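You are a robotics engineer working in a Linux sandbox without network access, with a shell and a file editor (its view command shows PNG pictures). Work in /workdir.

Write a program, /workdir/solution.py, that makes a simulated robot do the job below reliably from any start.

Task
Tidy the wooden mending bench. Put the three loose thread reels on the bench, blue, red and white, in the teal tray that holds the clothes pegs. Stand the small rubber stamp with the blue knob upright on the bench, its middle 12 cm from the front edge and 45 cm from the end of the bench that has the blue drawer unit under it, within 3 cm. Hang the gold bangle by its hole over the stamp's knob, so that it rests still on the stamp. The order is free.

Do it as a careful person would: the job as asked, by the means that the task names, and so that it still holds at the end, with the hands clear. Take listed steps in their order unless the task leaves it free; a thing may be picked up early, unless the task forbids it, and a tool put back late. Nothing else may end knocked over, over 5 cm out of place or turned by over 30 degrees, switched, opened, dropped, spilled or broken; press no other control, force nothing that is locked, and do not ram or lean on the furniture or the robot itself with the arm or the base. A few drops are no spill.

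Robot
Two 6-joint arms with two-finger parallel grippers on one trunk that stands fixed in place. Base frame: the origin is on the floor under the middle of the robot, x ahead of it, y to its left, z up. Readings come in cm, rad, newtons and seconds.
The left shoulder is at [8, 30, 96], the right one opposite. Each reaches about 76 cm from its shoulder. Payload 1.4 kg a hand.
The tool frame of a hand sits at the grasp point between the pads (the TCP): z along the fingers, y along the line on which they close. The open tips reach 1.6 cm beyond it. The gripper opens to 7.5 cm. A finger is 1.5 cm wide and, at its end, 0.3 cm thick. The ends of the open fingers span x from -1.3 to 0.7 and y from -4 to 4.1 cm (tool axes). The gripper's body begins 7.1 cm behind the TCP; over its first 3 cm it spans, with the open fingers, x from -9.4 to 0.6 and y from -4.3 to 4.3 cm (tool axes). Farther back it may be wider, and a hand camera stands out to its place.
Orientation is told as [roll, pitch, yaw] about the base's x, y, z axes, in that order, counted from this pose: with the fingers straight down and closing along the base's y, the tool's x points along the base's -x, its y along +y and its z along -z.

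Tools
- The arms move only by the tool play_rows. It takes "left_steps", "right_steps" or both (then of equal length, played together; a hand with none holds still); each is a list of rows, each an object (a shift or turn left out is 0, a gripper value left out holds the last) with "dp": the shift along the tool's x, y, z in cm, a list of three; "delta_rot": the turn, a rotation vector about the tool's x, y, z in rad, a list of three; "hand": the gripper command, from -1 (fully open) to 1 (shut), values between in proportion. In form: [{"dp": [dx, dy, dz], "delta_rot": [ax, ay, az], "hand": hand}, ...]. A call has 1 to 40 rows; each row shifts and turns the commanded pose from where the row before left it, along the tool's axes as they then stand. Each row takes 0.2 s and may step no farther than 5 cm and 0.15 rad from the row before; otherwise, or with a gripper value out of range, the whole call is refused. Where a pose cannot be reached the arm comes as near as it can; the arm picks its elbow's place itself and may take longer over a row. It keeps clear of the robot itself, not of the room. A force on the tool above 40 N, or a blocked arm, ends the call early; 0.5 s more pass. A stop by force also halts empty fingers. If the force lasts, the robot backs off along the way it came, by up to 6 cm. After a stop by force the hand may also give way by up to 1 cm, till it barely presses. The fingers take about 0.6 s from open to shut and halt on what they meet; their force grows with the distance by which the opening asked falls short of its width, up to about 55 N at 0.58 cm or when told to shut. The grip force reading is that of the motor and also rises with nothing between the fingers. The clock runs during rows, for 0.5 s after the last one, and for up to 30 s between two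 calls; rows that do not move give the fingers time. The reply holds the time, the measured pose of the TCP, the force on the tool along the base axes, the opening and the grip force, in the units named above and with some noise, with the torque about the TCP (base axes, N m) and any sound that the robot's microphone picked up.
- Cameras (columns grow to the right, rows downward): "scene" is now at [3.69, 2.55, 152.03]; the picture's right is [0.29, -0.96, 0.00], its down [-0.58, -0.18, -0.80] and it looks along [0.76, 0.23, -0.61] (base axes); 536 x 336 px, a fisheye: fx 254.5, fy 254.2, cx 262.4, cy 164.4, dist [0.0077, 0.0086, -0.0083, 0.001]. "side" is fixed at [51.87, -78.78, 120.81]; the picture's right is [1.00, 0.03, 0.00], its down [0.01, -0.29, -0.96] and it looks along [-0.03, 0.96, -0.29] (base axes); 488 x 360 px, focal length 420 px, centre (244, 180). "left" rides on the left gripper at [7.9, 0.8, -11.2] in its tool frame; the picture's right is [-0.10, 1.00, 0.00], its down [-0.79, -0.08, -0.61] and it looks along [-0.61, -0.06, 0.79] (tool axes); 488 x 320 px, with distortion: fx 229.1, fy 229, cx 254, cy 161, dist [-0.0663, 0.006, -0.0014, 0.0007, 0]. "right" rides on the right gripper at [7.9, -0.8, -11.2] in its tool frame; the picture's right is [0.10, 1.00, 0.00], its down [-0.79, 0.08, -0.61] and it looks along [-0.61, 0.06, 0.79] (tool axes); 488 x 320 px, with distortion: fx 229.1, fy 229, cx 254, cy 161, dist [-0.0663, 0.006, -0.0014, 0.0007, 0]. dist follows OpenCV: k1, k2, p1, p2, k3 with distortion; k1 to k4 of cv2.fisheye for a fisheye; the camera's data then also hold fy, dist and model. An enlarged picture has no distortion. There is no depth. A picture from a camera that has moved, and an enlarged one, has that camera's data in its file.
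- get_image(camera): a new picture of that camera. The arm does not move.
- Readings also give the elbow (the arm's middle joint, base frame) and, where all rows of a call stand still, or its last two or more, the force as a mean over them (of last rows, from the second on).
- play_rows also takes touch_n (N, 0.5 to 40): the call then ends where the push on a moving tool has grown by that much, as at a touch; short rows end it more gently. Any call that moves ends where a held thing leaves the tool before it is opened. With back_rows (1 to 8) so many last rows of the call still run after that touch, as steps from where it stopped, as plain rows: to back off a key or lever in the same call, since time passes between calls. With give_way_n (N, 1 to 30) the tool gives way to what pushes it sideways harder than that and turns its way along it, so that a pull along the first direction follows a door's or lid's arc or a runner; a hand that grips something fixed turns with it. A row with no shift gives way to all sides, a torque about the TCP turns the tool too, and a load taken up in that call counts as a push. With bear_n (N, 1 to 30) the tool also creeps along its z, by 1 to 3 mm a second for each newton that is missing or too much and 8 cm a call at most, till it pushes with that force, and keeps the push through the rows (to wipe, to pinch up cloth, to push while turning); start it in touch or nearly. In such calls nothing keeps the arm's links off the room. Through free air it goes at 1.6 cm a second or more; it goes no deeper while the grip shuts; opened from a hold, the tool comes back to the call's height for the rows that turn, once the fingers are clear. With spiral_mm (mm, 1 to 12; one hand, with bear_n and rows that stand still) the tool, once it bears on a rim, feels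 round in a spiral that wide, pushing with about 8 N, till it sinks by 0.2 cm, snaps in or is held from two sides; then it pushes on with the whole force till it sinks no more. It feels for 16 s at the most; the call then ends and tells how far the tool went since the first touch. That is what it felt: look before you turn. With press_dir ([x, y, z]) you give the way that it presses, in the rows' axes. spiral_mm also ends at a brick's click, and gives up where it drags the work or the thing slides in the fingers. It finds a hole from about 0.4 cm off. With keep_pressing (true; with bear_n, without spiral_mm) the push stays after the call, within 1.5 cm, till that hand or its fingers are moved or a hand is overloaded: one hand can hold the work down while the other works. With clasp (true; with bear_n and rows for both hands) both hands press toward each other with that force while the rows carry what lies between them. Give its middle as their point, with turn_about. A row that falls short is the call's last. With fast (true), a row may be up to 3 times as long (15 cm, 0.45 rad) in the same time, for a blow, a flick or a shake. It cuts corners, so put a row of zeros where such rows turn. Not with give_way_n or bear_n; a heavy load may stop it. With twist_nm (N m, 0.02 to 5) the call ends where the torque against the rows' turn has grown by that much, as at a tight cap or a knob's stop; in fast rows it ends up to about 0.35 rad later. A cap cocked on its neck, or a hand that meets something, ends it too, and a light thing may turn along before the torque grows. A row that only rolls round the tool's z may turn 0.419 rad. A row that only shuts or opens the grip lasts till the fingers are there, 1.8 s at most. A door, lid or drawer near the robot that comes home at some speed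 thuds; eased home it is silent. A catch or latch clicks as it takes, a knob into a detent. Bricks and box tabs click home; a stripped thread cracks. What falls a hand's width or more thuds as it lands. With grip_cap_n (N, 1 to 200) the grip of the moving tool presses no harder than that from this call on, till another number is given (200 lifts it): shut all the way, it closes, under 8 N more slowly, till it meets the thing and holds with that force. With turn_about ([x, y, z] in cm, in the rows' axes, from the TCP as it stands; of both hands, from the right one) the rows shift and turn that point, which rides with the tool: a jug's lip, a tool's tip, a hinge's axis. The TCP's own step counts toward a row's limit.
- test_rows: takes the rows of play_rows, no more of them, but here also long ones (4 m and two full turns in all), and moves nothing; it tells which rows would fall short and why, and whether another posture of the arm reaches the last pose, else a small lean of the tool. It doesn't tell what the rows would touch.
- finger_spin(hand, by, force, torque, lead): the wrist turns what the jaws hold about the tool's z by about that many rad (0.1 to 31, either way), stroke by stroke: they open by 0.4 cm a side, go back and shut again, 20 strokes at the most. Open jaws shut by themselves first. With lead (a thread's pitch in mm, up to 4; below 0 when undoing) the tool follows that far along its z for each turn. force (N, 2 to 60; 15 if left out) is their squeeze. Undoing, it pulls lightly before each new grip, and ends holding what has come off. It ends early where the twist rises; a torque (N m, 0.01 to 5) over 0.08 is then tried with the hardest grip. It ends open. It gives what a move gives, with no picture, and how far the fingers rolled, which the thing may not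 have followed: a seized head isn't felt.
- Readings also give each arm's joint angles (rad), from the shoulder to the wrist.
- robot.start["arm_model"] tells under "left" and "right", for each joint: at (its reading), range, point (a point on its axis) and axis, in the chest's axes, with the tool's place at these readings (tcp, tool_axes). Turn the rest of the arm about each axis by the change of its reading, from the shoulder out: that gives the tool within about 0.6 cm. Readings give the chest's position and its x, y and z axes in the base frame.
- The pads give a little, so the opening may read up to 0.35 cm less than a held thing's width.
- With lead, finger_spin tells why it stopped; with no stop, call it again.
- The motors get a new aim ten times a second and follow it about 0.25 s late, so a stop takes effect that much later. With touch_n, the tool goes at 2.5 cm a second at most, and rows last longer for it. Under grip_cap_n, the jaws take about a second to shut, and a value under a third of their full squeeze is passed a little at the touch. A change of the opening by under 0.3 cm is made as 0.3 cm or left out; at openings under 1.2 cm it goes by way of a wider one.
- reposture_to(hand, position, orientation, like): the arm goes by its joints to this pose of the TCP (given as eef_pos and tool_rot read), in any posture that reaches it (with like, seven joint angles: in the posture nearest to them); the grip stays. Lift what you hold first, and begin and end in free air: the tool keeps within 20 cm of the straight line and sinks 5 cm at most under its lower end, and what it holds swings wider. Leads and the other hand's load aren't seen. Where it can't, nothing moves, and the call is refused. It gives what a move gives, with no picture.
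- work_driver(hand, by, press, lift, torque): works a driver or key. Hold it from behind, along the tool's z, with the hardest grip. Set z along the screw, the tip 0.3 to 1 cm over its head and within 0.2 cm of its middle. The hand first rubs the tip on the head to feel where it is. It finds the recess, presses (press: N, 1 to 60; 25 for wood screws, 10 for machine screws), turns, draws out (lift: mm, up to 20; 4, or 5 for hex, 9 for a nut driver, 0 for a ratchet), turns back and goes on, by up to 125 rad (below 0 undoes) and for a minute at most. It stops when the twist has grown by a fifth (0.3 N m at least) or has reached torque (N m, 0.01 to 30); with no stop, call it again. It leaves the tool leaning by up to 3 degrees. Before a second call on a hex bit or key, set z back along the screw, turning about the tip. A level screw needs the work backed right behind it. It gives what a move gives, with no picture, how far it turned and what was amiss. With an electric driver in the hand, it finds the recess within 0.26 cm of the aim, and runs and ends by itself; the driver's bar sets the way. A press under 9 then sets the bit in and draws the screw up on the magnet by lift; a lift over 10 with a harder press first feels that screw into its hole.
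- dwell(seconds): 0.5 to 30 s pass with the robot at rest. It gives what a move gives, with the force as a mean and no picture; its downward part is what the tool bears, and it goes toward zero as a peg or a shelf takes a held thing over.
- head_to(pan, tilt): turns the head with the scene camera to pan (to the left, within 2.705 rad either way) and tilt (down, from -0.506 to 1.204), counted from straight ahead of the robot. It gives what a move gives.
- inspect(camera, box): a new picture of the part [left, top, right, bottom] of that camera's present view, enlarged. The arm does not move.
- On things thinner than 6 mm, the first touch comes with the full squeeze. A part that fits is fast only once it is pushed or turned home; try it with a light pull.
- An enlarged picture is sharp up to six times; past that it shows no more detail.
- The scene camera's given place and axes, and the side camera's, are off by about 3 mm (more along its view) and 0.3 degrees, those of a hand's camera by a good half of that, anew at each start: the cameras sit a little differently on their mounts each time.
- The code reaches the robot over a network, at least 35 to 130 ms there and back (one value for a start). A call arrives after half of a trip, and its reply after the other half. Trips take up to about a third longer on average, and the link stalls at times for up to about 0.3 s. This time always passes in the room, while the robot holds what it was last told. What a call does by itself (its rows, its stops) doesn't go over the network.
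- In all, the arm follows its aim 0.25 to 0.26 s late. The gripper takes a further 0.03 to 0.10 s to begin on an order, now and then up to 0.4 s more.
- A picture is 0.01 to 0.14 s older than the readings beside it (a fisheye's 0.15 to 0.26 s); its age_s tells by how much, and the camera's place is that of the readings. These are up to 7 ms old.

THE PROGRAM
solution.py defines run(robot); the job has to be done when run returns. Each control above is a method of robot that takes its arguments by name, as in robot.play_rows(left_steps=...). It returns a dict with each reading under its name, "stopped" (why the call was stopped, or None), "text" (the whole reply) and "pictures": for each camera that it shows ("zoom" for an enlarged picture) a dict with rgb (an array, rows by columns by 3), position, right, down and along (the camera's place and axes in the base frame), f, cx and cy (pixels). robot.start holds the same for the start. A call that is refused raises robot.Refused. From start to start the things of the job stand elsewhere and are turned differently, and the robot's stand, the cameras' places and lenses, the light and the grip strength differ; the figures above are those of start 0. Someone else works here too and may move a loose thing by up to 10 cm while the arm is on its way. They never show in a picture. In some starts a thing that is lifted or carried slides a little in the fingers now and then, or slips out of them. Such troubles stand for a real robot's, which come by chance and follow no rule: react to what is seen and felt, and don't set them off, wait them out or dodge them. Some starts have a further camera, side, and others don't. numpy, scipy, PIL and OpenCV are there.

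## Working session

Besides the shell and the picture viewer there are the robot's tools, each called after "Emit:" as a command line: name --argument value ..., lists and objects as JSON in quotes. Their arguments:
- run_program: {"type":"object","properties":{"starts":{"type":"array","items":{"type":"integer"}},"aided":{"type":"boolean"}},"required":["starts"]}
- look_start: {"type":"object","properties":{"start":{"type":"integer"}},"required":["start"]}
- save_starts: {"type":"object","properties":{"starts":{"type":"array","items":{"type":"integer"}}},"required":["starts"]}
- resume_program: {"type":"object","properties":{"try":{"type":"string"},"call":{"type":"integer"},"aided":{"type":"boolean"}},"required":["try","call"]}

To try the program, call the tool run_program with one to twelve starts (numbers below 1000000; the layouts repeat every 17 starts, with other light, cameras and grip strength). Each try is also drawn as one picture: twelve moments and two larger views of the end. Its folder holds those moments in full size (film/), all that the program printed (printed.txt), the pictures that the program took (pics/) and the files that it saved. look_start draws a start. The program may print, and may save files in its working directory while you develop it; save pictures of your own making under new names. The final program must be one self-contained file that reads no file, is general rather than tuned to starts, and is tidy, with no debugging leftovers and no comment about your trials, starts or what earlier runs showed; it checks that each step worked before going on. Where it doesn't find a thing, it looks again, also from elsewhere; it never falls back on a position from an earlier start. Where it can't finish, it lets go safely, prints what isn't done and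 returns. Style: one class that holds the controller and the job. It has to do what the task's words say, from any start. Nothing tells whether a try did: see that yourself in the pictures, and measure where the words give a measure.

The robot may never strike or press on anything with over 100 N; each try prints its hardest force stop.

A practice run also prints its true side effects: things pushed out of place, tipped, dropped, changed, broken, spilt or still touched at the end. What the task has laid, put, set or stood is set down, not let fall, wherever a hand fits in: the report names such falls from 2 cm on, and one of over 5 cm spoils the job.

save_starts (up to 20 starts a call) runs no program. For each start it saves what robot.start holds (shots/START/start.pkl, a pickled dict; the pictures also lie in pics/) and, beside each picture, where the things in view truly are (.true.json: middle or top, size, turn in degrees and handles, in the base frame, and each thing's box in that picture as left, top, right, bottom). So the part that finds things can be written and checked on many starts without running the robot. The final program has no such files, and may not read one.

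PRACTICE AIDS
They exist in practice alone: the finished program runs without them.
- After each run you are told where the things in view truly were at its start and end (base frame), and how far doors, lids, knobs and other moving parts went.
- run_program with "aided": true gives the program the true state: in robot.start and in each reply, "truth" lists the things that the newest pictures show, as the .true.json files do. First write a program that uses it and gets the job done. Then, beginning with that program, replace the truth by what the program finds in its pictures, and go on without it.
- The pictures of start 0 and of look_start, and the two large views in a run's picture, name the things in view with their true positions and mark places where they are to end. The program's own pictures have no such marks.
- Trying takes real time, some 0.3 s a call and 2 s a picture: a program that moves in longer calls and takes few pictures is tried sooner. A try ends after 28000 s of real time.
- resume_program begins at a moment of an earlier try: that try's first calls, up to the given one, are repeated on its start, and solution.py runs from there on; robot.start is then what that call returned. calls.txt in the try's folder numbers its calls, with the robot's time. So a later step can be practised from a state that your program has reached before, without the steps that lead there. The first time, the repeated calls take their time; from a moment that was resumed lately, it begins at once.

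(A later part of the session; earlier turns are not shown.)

```bash
cd /workdir; ls -R runs/004_start0; cat runs/004_start0/printed.txt | head -70; cat runs/004_start0/calls.txt
```

```text
runs/004_start0:
calls.txt
film
film.png
log.pkl
pics
printed.txt
solution.py

runs/004_start0/film:
00_0s.png
01_0s.png
02_6s.png
03_6s.png
04_6s.png
05_8s.png
06_8s.png
07_11s.png
08_11s.png
09_11s.png
10_11s.png
11_11s.png

runs/004_start0/pics:
000_left.json
000_left.png
000_right.json
000_right.png
000_scene.json
000_scene.png
000_side.json
000_side.png
007_scene.json
007_scene.png
008_zoom.json
008_zoom.png
009_zoom.json
009_zoom.png
010_zoom.json
010_zoom.png
011_zoom.json
011_zoom.png
012_zoom.json
012_zoom.png
014_left.json
014_left.png
015_scene.json
015_scene.png
016_side.json
016_side.png
017_zoom.json
017_zoom.png
/workdir/runs/004_start0 ['.link', 'solution.py', 'printed.txt', 'pics'] ['Refused', 'start']
left cmd [ 39.7   29.75 100.59] err [ 0.    0.02 -0.12] [-0.003  0.    -0.007] None [] clock 1.4 F [-3.6, -0.1, -2.5] [0.005, 0.443, 0.0, 1.182, 1.517, 1.567, -0.002] t 1.76
clock: 1.4
left_eef_pos: [39.7, 29.77, 100.47]
left_tool_rot: [-0.003, 0.0, -0.007]
left_force: [-3.6, -0.1, -2.5]
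left_wrist_torque: [-0.01, -0.07, -0.01]
left_grip_width: 7.5
left_grasp_force: 0.1
left_joint angles: [0.005, 0.443, 0.0, 1.182, 1.517, 1.567, -0.002]
left_elbow: [19.28, 29.91, 119.8]
right_eef_pos: [30.6, -29.79, 88.45]
right_tool_rot: [0.005, -0.003, 0.009]
right_force: [-0.2, 0.1, -0.3]
right_wrist_torque: [-0.01, -0.01, 0.0]
right_grip_width: 7.5
right_grasp_force: 0.0
right_joint angles: [0.005, 0.138, 0.0, 2.066, 0.935, 1.566, -0.003]
right_elbow: [11.6, -30.01, 122.18]
left joints allow a turn about the tool's z of: [2.094, -2.094]
chest position: [-0.01, 0.0, 96.01]
chest axes: [[1.0, 0.0, 0.0], [0.0, 1.0, 0.0], [0.0, 0.0, 1.0]]
head pan, tilt: [0.298, 0.651]
dict_keys(['stopped', 'text', 'clock', 'left_eef_pos', 'left_tool_rot', 'left_force', 'left_wrist_torque', 'left_grip_width', 'left_grasp_force', 'left_joint angles', 'left_elbow', 'right_eef_pos', 'right_tool_rot', 'right_force', 'right_wrist_torque', 'right_grip_width', 'right_grasp_force', 'right_joint angles', 'right_elbow', "left joints allow a turn about the tool's z of", 'chest position', 'chest axes', 'head pan, tilt', 'truth', 'pictures'])
right cmd [ 30.6  -29.81 100.45] err [-0.04  0.09 -0.45] [0.003 0.012 0.002] None [] clock 2.7 F [-1.1, -0.5, -3.0] [0.009, 0.079, 0.0, 1.667, 1.408, 1.567, 0.007] t 1.65
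left cmd [ 25.  42. 105.] err [ 0.12  0.12 -0.01] [ 0.004 -0.003  0.003] None [] clock 4.7 F [3.3, 0.9, 1.8] [-0.562, -0.155, 0.0, 1.672, 1.421, 1.56, -0.058] t 2.47
right cmd [ 25. -45. 105.] err [ 0.04  0.03 -0.3 ] [ 0.004  0.011 -0.001] None [] clock 6.4 F [-1.3, 1.8, -2.1] [-0.658, -0.086, 0.0, 1.623, 1.417, 1.543, -0.155] t 2.34
clock: 7.7
left_eef_pos: [25.11, 42.12, 104.98]
left_tool_rot: [0.004, -0.204, 0.503]
left_force: [2.1, 0.0, 2.5]
left_wrist_torque: [0.08, -0.05, 0.07]
left_grip_width: 7.5
left_grasp_force: 0.0
left_joint angles: [-0.56, -0.155, 0.0, 1.672, 1.421, 1.562, -0.058]
left_elbow: [4.19, 28.88, 122.09]
right_eef_pos: [25.04, -44.98, 104.71]
right_tool_rot: [-0.002, -0.189, -0.501]
right_force: [-0.2, -0.2, -0.5]
right_wrist_torque: [-0.04, 0.0, 0.0]
right_grip_width: 7.5
right_grasp_force: 0.1
right_joint angles: [-0.658, -0.086, 0.0, 1.623, 1.417, 1.543, -0.155]
right_elbow: [5.81, -29.79, 122.31]
chest position: [-0.01, 0.0, 96.01]
chest axes: [[1.0, 0.0, 0.0], [0.0, 1.0, 0.0], [0.0, 0.0, 1.0]]
head pan, tilt: [-0.002, 0.902] []
taken dict_keys(['stopped', 'text', 'taken', 'truth', 'pictures'])
{'position': array([ 2.9400e+00, -1.0000e-02,  1.4999e+02]), 'right': array([-0.001, -1.   ,  0.   ]), 'down': array([-0.7846,  0.0008, -0.62  ]), 'along': array([ 6.200e-01, -6.000e-04, -7.846e-01]), 'f': 441.9, 'cx': 254.2, 'cy': 260.0, 'age_s': 0.172, 'rgb': (536, 536, 3)} None 1.74 times; it has an f, cx and cy of its own
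{'position': array([ 2.9400e+00, -1.0000e-02,  1.4999e+02]), 'right': array([-0.001, -1.   ,  0.   ]), 'down': array([-0.7846,  0.0008, -0.62  ]), 'along': array([ 6.200e-01, -6.000e-04, -7.846e-01]), 'f': 1492.6, 'cx': 252.0, 'cy': 294.2, 'age_s': 0.198, 'rgb': (536, 536, 3)} None 5.86 times; it has an f, cx and cy of its own
{'position': array([ 2.9400e+00, -1.0000e-02,  1.4999e+02]), 'right': array([-0.001, -1.   ,  0.   ]), 'down': array([-0.7846,  0.0008, -0.62  ]), 'along': array([ 6.200e-01, -6.000e-04, -7.846e-01]), 'f': 1369.2, 'cx': -149.1, 'cy': 234.9, 'age_s': 0.192, 'rgb': (536, 536, 3)} None 5.38 times; it has an f, cx and cy of its own
{'position': array([ 2.9400e+00, -1.0000e-02,  1.4999e+02]), 'right': array([-0.001, -1.   ,  0.   ]), 'down': array([-0.7846,  0.0008, -0.62  ]), 'along': array([ 6.200e-01, -7.000e-04, -7.846e-01]), 'f': 1385.3, 'cx': 657.7, 'cy': 294.1, 'age_s': 0.176, 'rgb': (536, 536, 3)} None 5.44 times; it has an f, cx and cy of its own
{'position': array([ 2.9400e+00, -1.0000e-02,  1.4999e+02]), 'right': array([-0.0011, -1.    ,  0.    ]), 'down': array([-0.7846,  0.0008, -0.62  ]), 'along': array([ 6.200e-01, -7.000e-04, -7.846e-01]), 'f': 1999.5, 'cx': 405.4, 'cy': 263.3, 'age_s': 0.179, 'rgb': (536, 536, 3)} None 7.86 times; it has an f, cx and cy of its own
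left cmd [ 40.  15. 100.] err [-0.36  0.17 -0.3 ] [0.    0.009 0.01 ] None [] clock 10.8 F [-3.7, 2.3, -1.9] [0.398, -0.005, 0.0, 1.829, 0.73, 1.515, -0.073] t 3.51
every row is in reach
1 1.4 s play_rows
2 2.7 s play_rows
3 4.7 s play_rows
4 6.4 s play_rows
5 7.7 s head_to
6 7.7 s get_image
7 7.8 s inspect
8 7.8 s inspect
9 7.9 s inspect
10 8.0 s inspect
11 8.0 s inspect
12 10.8 s play_rows
13 10.8 s get_image
14 10.9 s get_image
15 10.9 s get_image
16 11.0 s inspect
17 11.1 s test_rows
```

View /workdir/runs/004_start0/film.png

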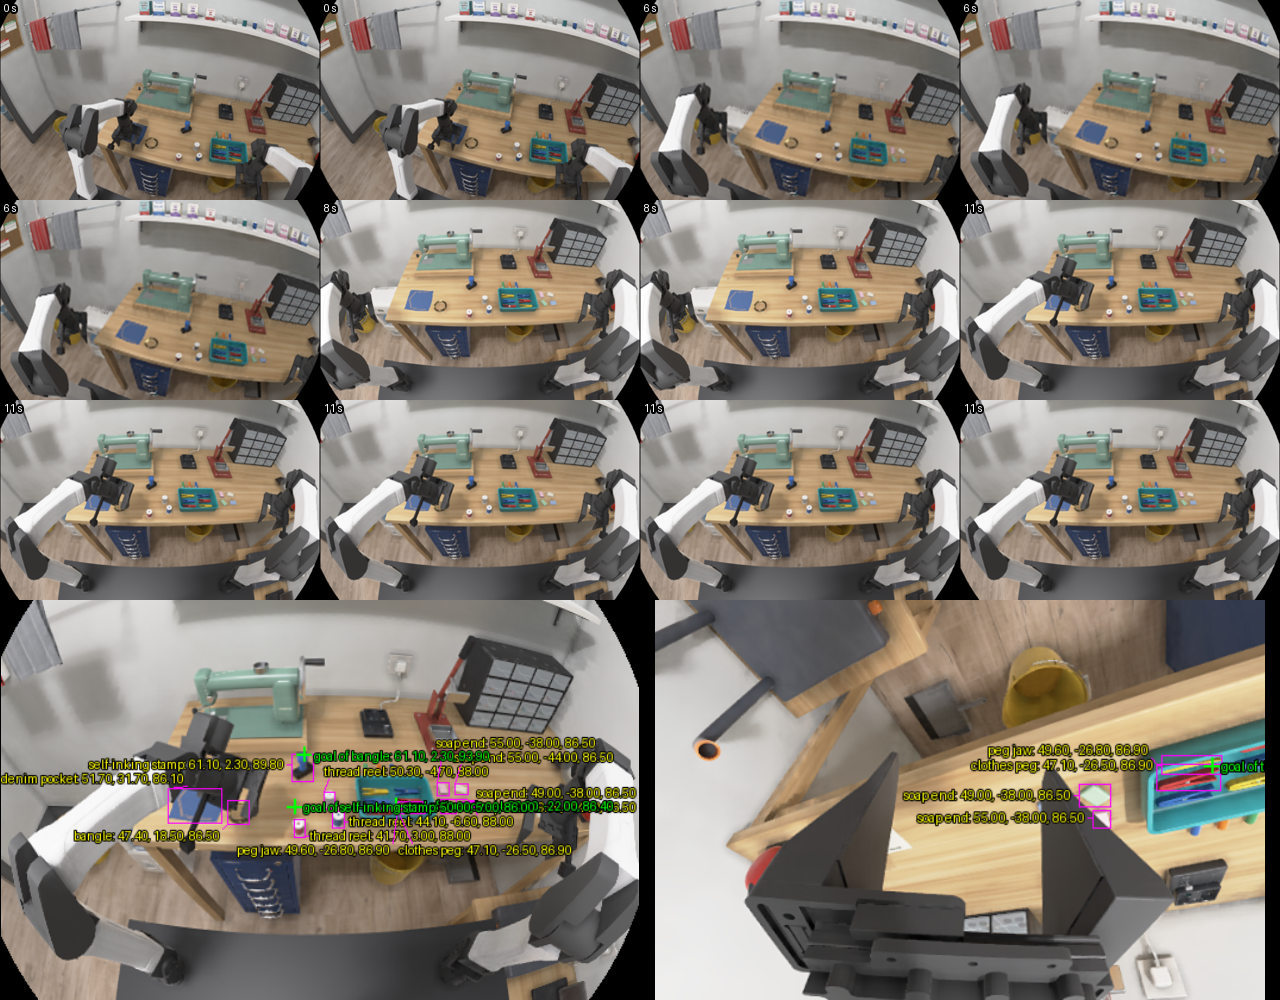

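```bash
cd /workdir; cat > grid.py <<'E'
import sys, cv2, numpy as np
def grid(files,out,cols=3,cell=None):
    ims=[cv2.imread(f) if isinstance(f,str) else f for f in files]
    if cell: ims=[cv2.resize(i,None,fx=cell/max(i.shape[:2]),fy=cell/max(i.shape[:2]),interpolation=cv2.INTER_AREA) for i in ims]
    H=max(i.shape[0] for i in ims); W=max(i.shape[1] for i in ims)
    cs=[]
    for f,i in zip(files,ims):
        c=np.zeros((H,W,3),np.uint8); c[:i.shape[0],:i.shape[1]]=i
        if isinstance(f,str): cv2.putText(c,f.split('/')[-1][:-4],(4,14),0,0.45,(0,255,255),1)
        cs.append(c)
    while len(cs)%cols: cs.append(np.zeros_like(cs[0]))
    cv2.imwrite(out,np.vstack([np.hstack(cs[i:i+cols]) for i in range(0,len(cs),cols)]))
if __name__=='__main__':
    grid(sys.argv[3:],sys.argv[1],int(sys.argv[2]))
E
python3 grid.py v/a.png 3 runs/004_start0/pics/{007_scene,008_zoom,009_zoom,010_zoom,011_zoom,012_zoom,014_left,016_side,017_zoom}.png; cat runs/004_start0/pics/017_zoom.json
```

```text
{"position": [28.63, 21.9, 104.63], "right": [0.5398, 0.8402, 0.0514], "down": [0.2399, -0.212, 0.9473], "along": [0.8069, -0.4991, -0.316], "f": 434.6, "cx": 265.2, "cy": 322.6, "age_s": 0.027}
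```

View /workdir/v/a.png

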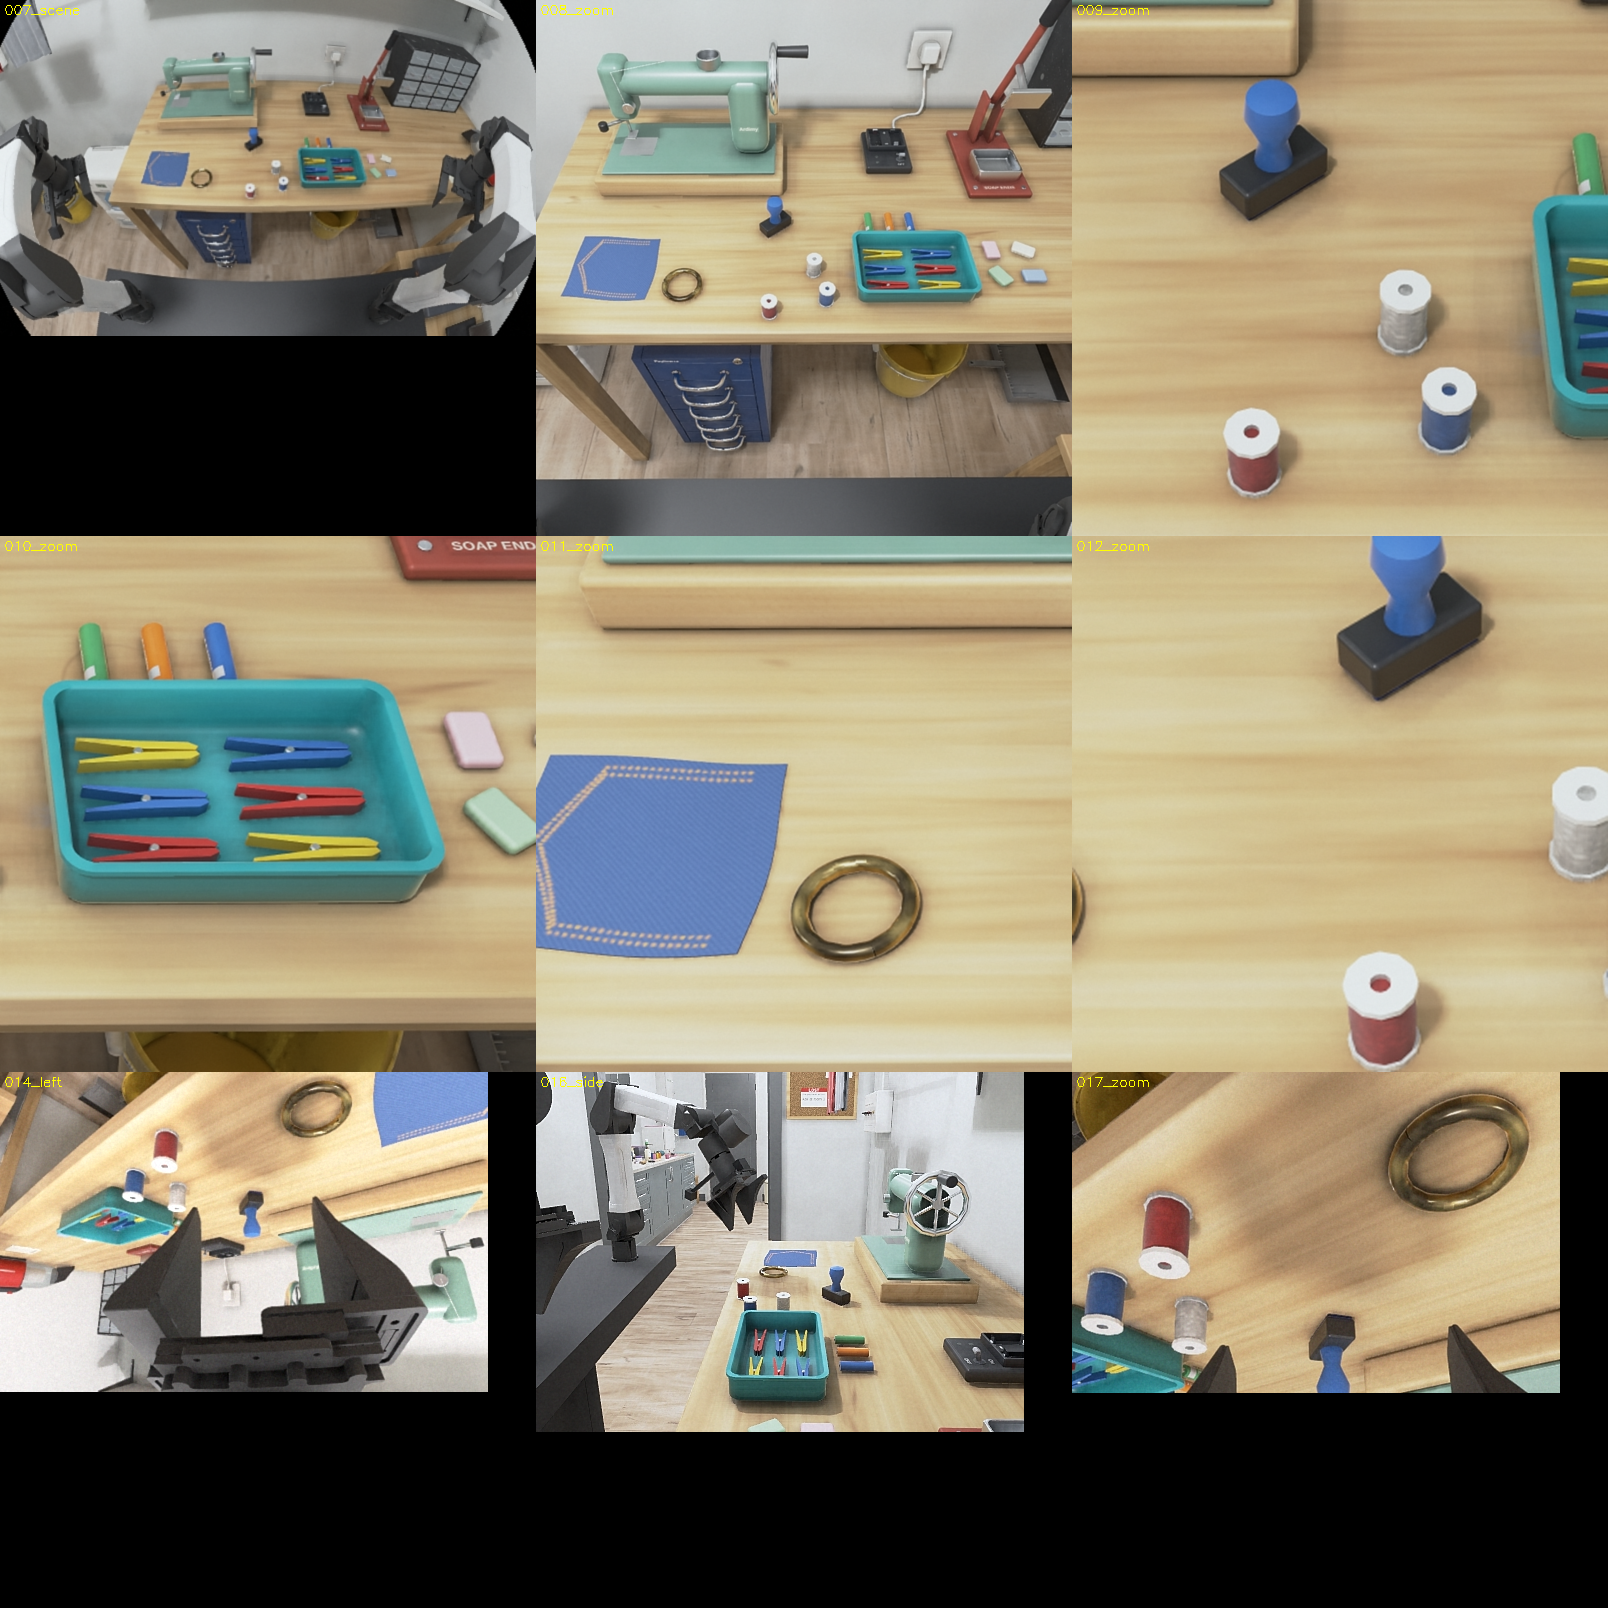

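```bash
cd /workdir; cat > dev.py <<'E'
import numpy as np, os, time, pickle, cv2
from scipy.spatial.transform import Rotation as Rot
R0=np.diag([-1.,1,-1])
def pose(r,h):
    return np.array(r[h+'_eef_pos'],float), Rot.from_euler('xyz',r[h+'_tool_rot']).as_matrix()@R0
def orient(yaw,pitch,roll=0):
    return Rot.from_euler('ZYX',[yaw,-pitch,roll]).as_matrix()@R0
def rows(p0,Ra,p1,Rb,step=3.0,rstep=0.1):
    rv=Rot.from_matrix(Ra.T@Rb).as_rotvec(); d=p1-p0
    n=int(max(1,np.ceil(np.linalg.norm(d)/step),np.ceil(np.linalg.norm(rv)/rstep)))
    out=[];R=Ra
    for i in range(n):
        out.append({'dp':list(map(float,R.T@d/n)),'delta_rot':list(map(float,rv/n))}); R=R@Rot.from_rotvec(rv/n).as_matrix()
    return out
def proj(c,P):
    P=np.atleast_2d(P)-c['position']; X=P@c['right'];Y=P@c['down'];Z=P@c['along']
    x,y=X/Z,Y/Z; m=c.get('model')
    if m=='fisheye':
        r=np.hypot(x,y)+1e-12; t=np.arctan(r); k=c['dist']; td=t*(1+k[0]*t**2+k[1]*t**4+k[2]*t**6+k[3]*t**8); x,y=x*td/r,y*td/r
    elif m=='radial':
        k1,k2,p1,p2,k3=c['dist']; r2=x*x+y*y; g=1+k1*r2+k2*r2**2+k3*r2**3
        x,y=x*g+2*p1*x*y+p2*(r2+2*x*x), y*g+p1*(r2+2*y*y)+2*p2*x*y
    return np.stack([c['cx']+c['f']*x,c['cy']+c.get('fy',c['f'])*y],-1)
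class Dev:
    def __init__(s,robot):
        s.robot=robot; s.r=robot.start; s.cmd={h:pose(s.r,h) for h in('left','right')}; s.log=[]; s.truth=robot.start.get('truth')
    def go(s,h,p,R,hand=None,step=3.0,**k):
        p=np.array(p,float); rs=rows(*s.cmd[h],p,R,step)
        if hand is not None:
            for x in rs: x['hand']=hand
        s.r=r=s.robot.play_rows(**{h+'_steps':rs},**k); s.cmd[h]=(p,R)
        q,Q=pose(r,h)
        print(h,'cmd',p.round(2),'err',(q-p).round(2),Rot.from_matrix(Q@R.T).as_rotvec().round(3),r['stopped'],'F',r[h+'_force'],'q',r[h+'_joint angles'],'w',r[h+'_grip_width'],r[h+'_grasp_force'])
        return r
    def pic(s,cam,tag='',box=None):
        r=s.robot.get_image(camera=cam) if box is None else s.robot.inspect(camera=cam,box=[int(b) for b in box])
        p=r['pictures'][cam if box is None else 'zoom']
        s.log.append(dict(tag=tag,cam=cam,pic=p,read={k:v for k,v in s.r.items() if k not in('pictures','text')},truth=r.get('truth'))); return p
    def save(s): pickle.dump(s.log,open('log.pkl','wb'))
E
cat > solution.py <<'E'
import sys; sys.path.insert(0,'/workdir')
from dev import *
def run(robot):
    d=Dev(robot); T=d.truth; T=T['things'] if isinstance(T,dict) else T
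    st=[np.array(t['centre']) for t in T if 'stamp' in t['name']][0]
    bg=[np.array(t['centre']) for t in T if 'bangle' in t['name']][0]
    rl=[np.array(t['centre']) for t in T if 'reel' in t['name']]
    d.go('left',d.cmd['left'][0]+[0,0,10],R0); d.go('right',d.cmd['right'][0]+[0,0,10],R0)
    d.go('left',[25,42,105],orient(0.5,0.3)); d.go('right',[25,-45,105],orient(-0.5,0.3))
    d.r=robot.head_to(pan=0,tilt=0.9)
    sc=d.pic('scene','all')
    for P in [st,bg,np.array([50,-22,88])]+rl:
        u=proj(sc,P)[0]; d.pic('scene','obj',[u[0]-40,u[1]-40,u[0]+40,u[1]+40])
    def aim(h,P,pitch,offs):
        y0=30 if h=='left' else -30
        R=orient(np.arctan2(P[1]-y0,P[0]-6),pitch)
        for o in offs:
            d.go(h,P+R[:,2]*(-o[0])+[0,0,o[1]],R); c=d.pic(h,'near'); u=proj(c,P)[0]; w=70
            d.pic(h,'nearzoom',np.clip([u[0]-w,u[1]-w,u[0]+w,u[1]+w],0,[488,320,488,320]))
    d.go('left',[35,28,102],orient(0,0.5))
    aim('left',bg,0.55,[(6,6),(3,4),(0,4)])
    d.go('left',bg+[0,0,12],d.cmd['left'][1])
    aim('left',st,0.75,[(8,7),(8,3),(6,2)])
    d.pic('scene','hand'); u=proj(sc,d.cmd['left'][0]+[-3,2,5])[0]; d.pic('scene','hand',[u[0]-45,u[1]-45,u[0]+45,u[1]+45])
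    u=proj(robot.start['pictures']['side'],d.cmd['left'][0]+[-3,2,5])[0]; d.pic('side','hand',[u[0]-70,u[1]-70,u[0]+70,u[1]+70])
    d.pic('left','fing',[90,100,260,270]);d.pic('left','fing',[270,100,440,270])
    d.go('left',d.cmd['left'][0]+[-3,2,8],d.cmd['left'][1])
    d.go('left',[25,42,105],orient(0.5,0.3))
    d.go('right',[32,-25,102],orient(0.3,0.6))
    aim('right',rl[2],0.6,[(8,5),(6,2),(3,1.5)])
    d.go('right',d.cmd['right'][0]+[-3,0,10],d.cmd['right'][1])
    d.go('right',[40,-22,110],orient(0,0.3))
    u=proj(robot.start['pictures']['side'],d.cmd['right'][0]+[0,0,8])[0]; d.pic('side','hand',np.clip([u[0]-100,u[1]-100,u[0]+100,u[1]+100],0,360))
    d.go('right',[40,-22,100],orient(0,0))
    u=proj(robot.start['pictures']['side'],d.cmd['right'][0]+[0,0,8])[0]; d.pic('side','hand',np.clip([u[0]-100,u[1]-100,u[0]+100,u[1]+100],0,360))
    d.go('right',[42,-26,100],orient(1.57,0),hand=0.7)
    u=proj(robot.start['pictures']['side'],d.cmd['right'][0]+[0,0,8])[0]; d.pic('side','hand',np.clip([u[0]-100,u[1]-100,u[0]+100,u[1]+100],0,360))
    d.pic('right','shut')
    d.save()
E
```

```text
(no output)
```

Emit:
run_program --starts '[0]' --aided true

```text
start 0: the program ran to its end; ended at 39 s after 57 calls; force stops 0; side effects: none; picture: runs/005_start0/film.png
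truly, at the start (base frame, cm): thread reel middle [50.3, -4.7, 88.0], turned 132.0 degrees; teal peg tray top [50.0, -22.0, 86.4], turned -90.0 degrees; thread reel middle [41.7, 3.0, 88.0], turned -177.0 degrees; thread reel middle [44.1, -6.6, 88.0], turned -163.0 degrees; self-inking stamp middle [61.1, 2.3, 89.8], turned 129.0 degrees; mending bench top [58.0, -28.0, 86.0], turned -180.0 degrees; bangle middle [47.4, 18.5, 86.5], turned -154.0 degrees; denim pocket middle [51.7, 31.7, 86.1], its own corners [[59.1, 39.0, 86.1], [45.4, 39.4, 86.1], [44.6, 24.7, 86.1], [58.4, 24.3, 86.1]], 100% lying open; peg jaw middle [46.1, -26.8, 86.9], turned to -0.0 degrees (shut 0.0, open 20.0); clothes peg middle [47.1, -26.5, 86.9], turned -90.0 degrees; peg jaw middle [49.6, -26.8, 86.9], turned to -0.0 degrees (shut 0.0, open 20.0); peg jaw middle [46.1, -17.8, 86.9], turned to -0.0 degrees (shut 0.0, open 20.0); soap end middle [49.0, -38.0, 86.5], turned -150.0 degrees; clothes peg middle [50.6, -26.5, 86.9], turned -90.0 degrees; clothes peg middle [47.1, -17.5, 86.9], turned -90.0 degrees; peg tray middle [50.0, -22.0, 88.0], turned -90.0 degrees
truly, at the end (base frame, cm): thread reel middle [50.3, -4.7, 88.0], turned 132.0 degrees; teal peg tray top [50.0, -22.0, 86.4], turned -90.0 degrees; thread reel middle [41.7, 3.0, 88.0], turned -177.0 degrees; thread reel middle [44.1, -6.6, 88.0], turned -163.0 degrees; self-inking stamp middle [61.1, 2.3, 89.8], turned 129.0 degrees; mending bench top [58.0, -28.0, 86.0], turned -180.0 degrees; bangle middle [47.4, 18.5, 86.5], turned -154.0 degrees; peg jaw middle [46.1, -26.8, 86.9], turned to -0.0 degrees (shut 0.0, open 20.0); clothes peg middle [47.1, -26.5, 86.9], turned -90.0 degrees; peg jaw middle [49.6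, -26.8, 86.9], turned to -0.0 degrees (shut 0.0, open 20.0); peg tray middle [50.0, -22.0, 88.0], turned -90.0 degrees; peg jaw middle [46.1, -17.8, 86.9], turned to -0.0 degrees (shut 0.0, open 20.0); clothes peg middle [50.6, -26.5, 86.9], turned -90.0 degrees; clothes peg middle [47.1, -17.5, 86.9], turned -90.0 degrees; peg jaw middle [49.6, -17.8, 86.9], turned to -0.0 degrees (shut 0.0, open 20.0); peg jaw middle [53.1, -26.8, 86.9], turned to -0.0 degrees (shut 0.0, open 20.0)
truly, parts that move: peg jaw turns from 0 (shut) to 20 (open) degrees: -0 at the start, -0 to -0 on the way, -0 at the end; peg jaw turns from 0 (shut) to 20 (open) degrees: -0 at the start, -0 to -0 on the way, -0 at the end; peg jaw turns from 0 (shut) to 20 (open) degrees: -0 at the start, -0 to -0 on the way, -0 at the end; peg jaw turns from 0 (shut) to 20 (open) degrees: -0 at the start, -0 to -0 on the way, -0 at the end; peg jaw turns from 0 (shut) to 20 (open) degrees: -0 at the start, -0 to -0 on the way, -0 at the end; presser foot slides from 0 (shut) to 27 (open) mm: 0 at the start, 0 to 0 on the way, 0 at the end; sewing machine crank turns from 0 (shut) to 360 (open) degrees: -0 at the start, -0 to -0 on the way, -0 at the end; peg jaw turns from 0 (shut) to 20 (open) degrees: -0 at the start, -0 to -0 on the way, -0 at the end
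.004 -0.006  0.013] None F [0.3, 0.2, 2.7] q [0.271, 0.223, 0.0, 1.806, 0.557, 1.574, 0.012] w 7.5 0.1
left cmd [47.4 18.5 90.5] err [-0.02  0.07  0.49] [-0.002 -0.002  0.01 ] None F [-3.1, 1.6, 0.2] q [0.271, 0.305, 0.0, 1.805, 0.478, 1.574, 0.009] w 7.5 0.0
left cmd [47.4 18.5 98.5] err [-0.07  0.18 -0.77] [0.003 0.016 0.011] None F [-2.2, 0.8, -2.9] q [0.267, 0.278, 0.0, 1.564, 0.768, 1.574, 0.009] w 7.5 0.0
left cmd [ 56.23   4.75 102.65] err [-0.1   0.1   0.34] [-0.008 -0.     0.009] None F [-8.5, 5.2, -4.4] q [0.464, 0.679, 0.0, 0.852, 0.855, 1.569, 0.01] w 7.5 0.0
left cmd [56.23  4.75 98.65] err [ 0.03  0.01 -0.85] [0.003 0.022 0.008] None F [7.8, -3.3, 2.6] q [0.464, 0.668, 0.0, 1.066, 0.677, 1.571, 0.01] w 7.5 0.0
left cmd [57.45  4.14 96.19] err [-0.13 -0.02  0.98] [-0.011 -0.009  0.006] None F [-1.7, 0.0, 1.9] q [0.466, 0.695, 0.0, 1.066, 0.62, 1.571, 0.009] w 7.5 0.0
left cmd [ 54.45   6.14 104.19] err [-0.06 -0.18 -0.68] [0.    0.009 0.005] None F [0.2, 0.0, -1.3] q [0.459, 0.588, 0.0, 0.972, 0.84, 1.567, 0.002] w 7.5 0.1
left cmd [ 25.  42. 105.] err [-0.14  0.14 -0.27] [-0.002  0.005  0.004] None F [-1.1, -0.4, -3.2] q [-0.572, -0.246, 0.0, 1.761, 1.333, 1.553, -0.065] w 7.5 0.2
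right cmd [ 32. -25. 102.] err [-0.06  0.03  0.27] [ 0.006 -0.005 -0.004] None F [0.4, -0.3, 1.9] q [0.157, -0.405, 0.0, 2.046, 0.901, 1.487, -0.112] w 7.5 0.1
right cmd [40.25 -8.96 99.6 ] err [-0.19 -0.34 -0.1 ] [-0.     0.003 -0.005] None F [-6.5, -3.6, -4.5] q [0.546, 0.106, 0.0, 1.721, 0.717, 1.569, 0.0] w 7.5 0.0
right cmd [41.21 -8.37 94.95] err [ 0.11 -0.03  0.46] [ 0.005 -0.004 -0.004] None F [-0.1, -0.4, 1.9] q [0.548, 0.169, 0.0, 1.815, 0.552, 1.571, 0.002] w 7.5 0.1
right cmd [42.66 -7.49 91.98] err [ 0.07 -0.06  0.61] [ 0.005 -0.004 -0.004] None F [-1.9, -0.7, 1.0] q [0.548, 0.255, 0.0, 1.824, 0.456, 1.569, 0.002] w 7.5 0.1
right cmd [ 39.66  -7.49 101.98] err [-0.07  0.03 -0.78] [-0.008  0.015  0.004] None F [-1.2, -0.9, -3.8] q [0.595, 0.141, 0.0, 1.609, 0.808, 1.592, 0.035] w 7.5 0.1
right cmd [ 40. -22. 110.] err [-0.3   0.63 -0.59] [ 0.011 -0.021  0.034] None F [-4.7, -1.2, -4.3] q [0.253, 0.283, 0.0, 1.021, 1.522, 1.63, 0.209] w 7.5 0.0
right cmd [ 40. -22. 100.] err [ 0.04  0.66 -0.06] [ 0.002 -0.03   0.022] None F [-4.8, 0.6, -0.7] q [0.225, 0.468, 0.0, 1.164, 1.482, 1.576, 0.204] w 7.5 0.0
right cmd [ 42. -26. 100.] err [ 0.4   0.81 -0.81] [ 0.    -0.003  0.019] None F [5.2, 1.9, 1.5] q [0.25, 0.403, 0.0, 1.292, 1.445, 1.573, -1.34] w 1.09 0.1
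```

```bash
cd /workdir; ls runs/005_start0/pics/*.png | wc -l; F=($(ls runs/005_start0/pics/*.png | tail -n +6)); python3 grid.py v/a.png 4 ${F[@]:0:12}; python3 grid.py v/b.png 4 ${F[@]:12:24}
```

```text
38
```

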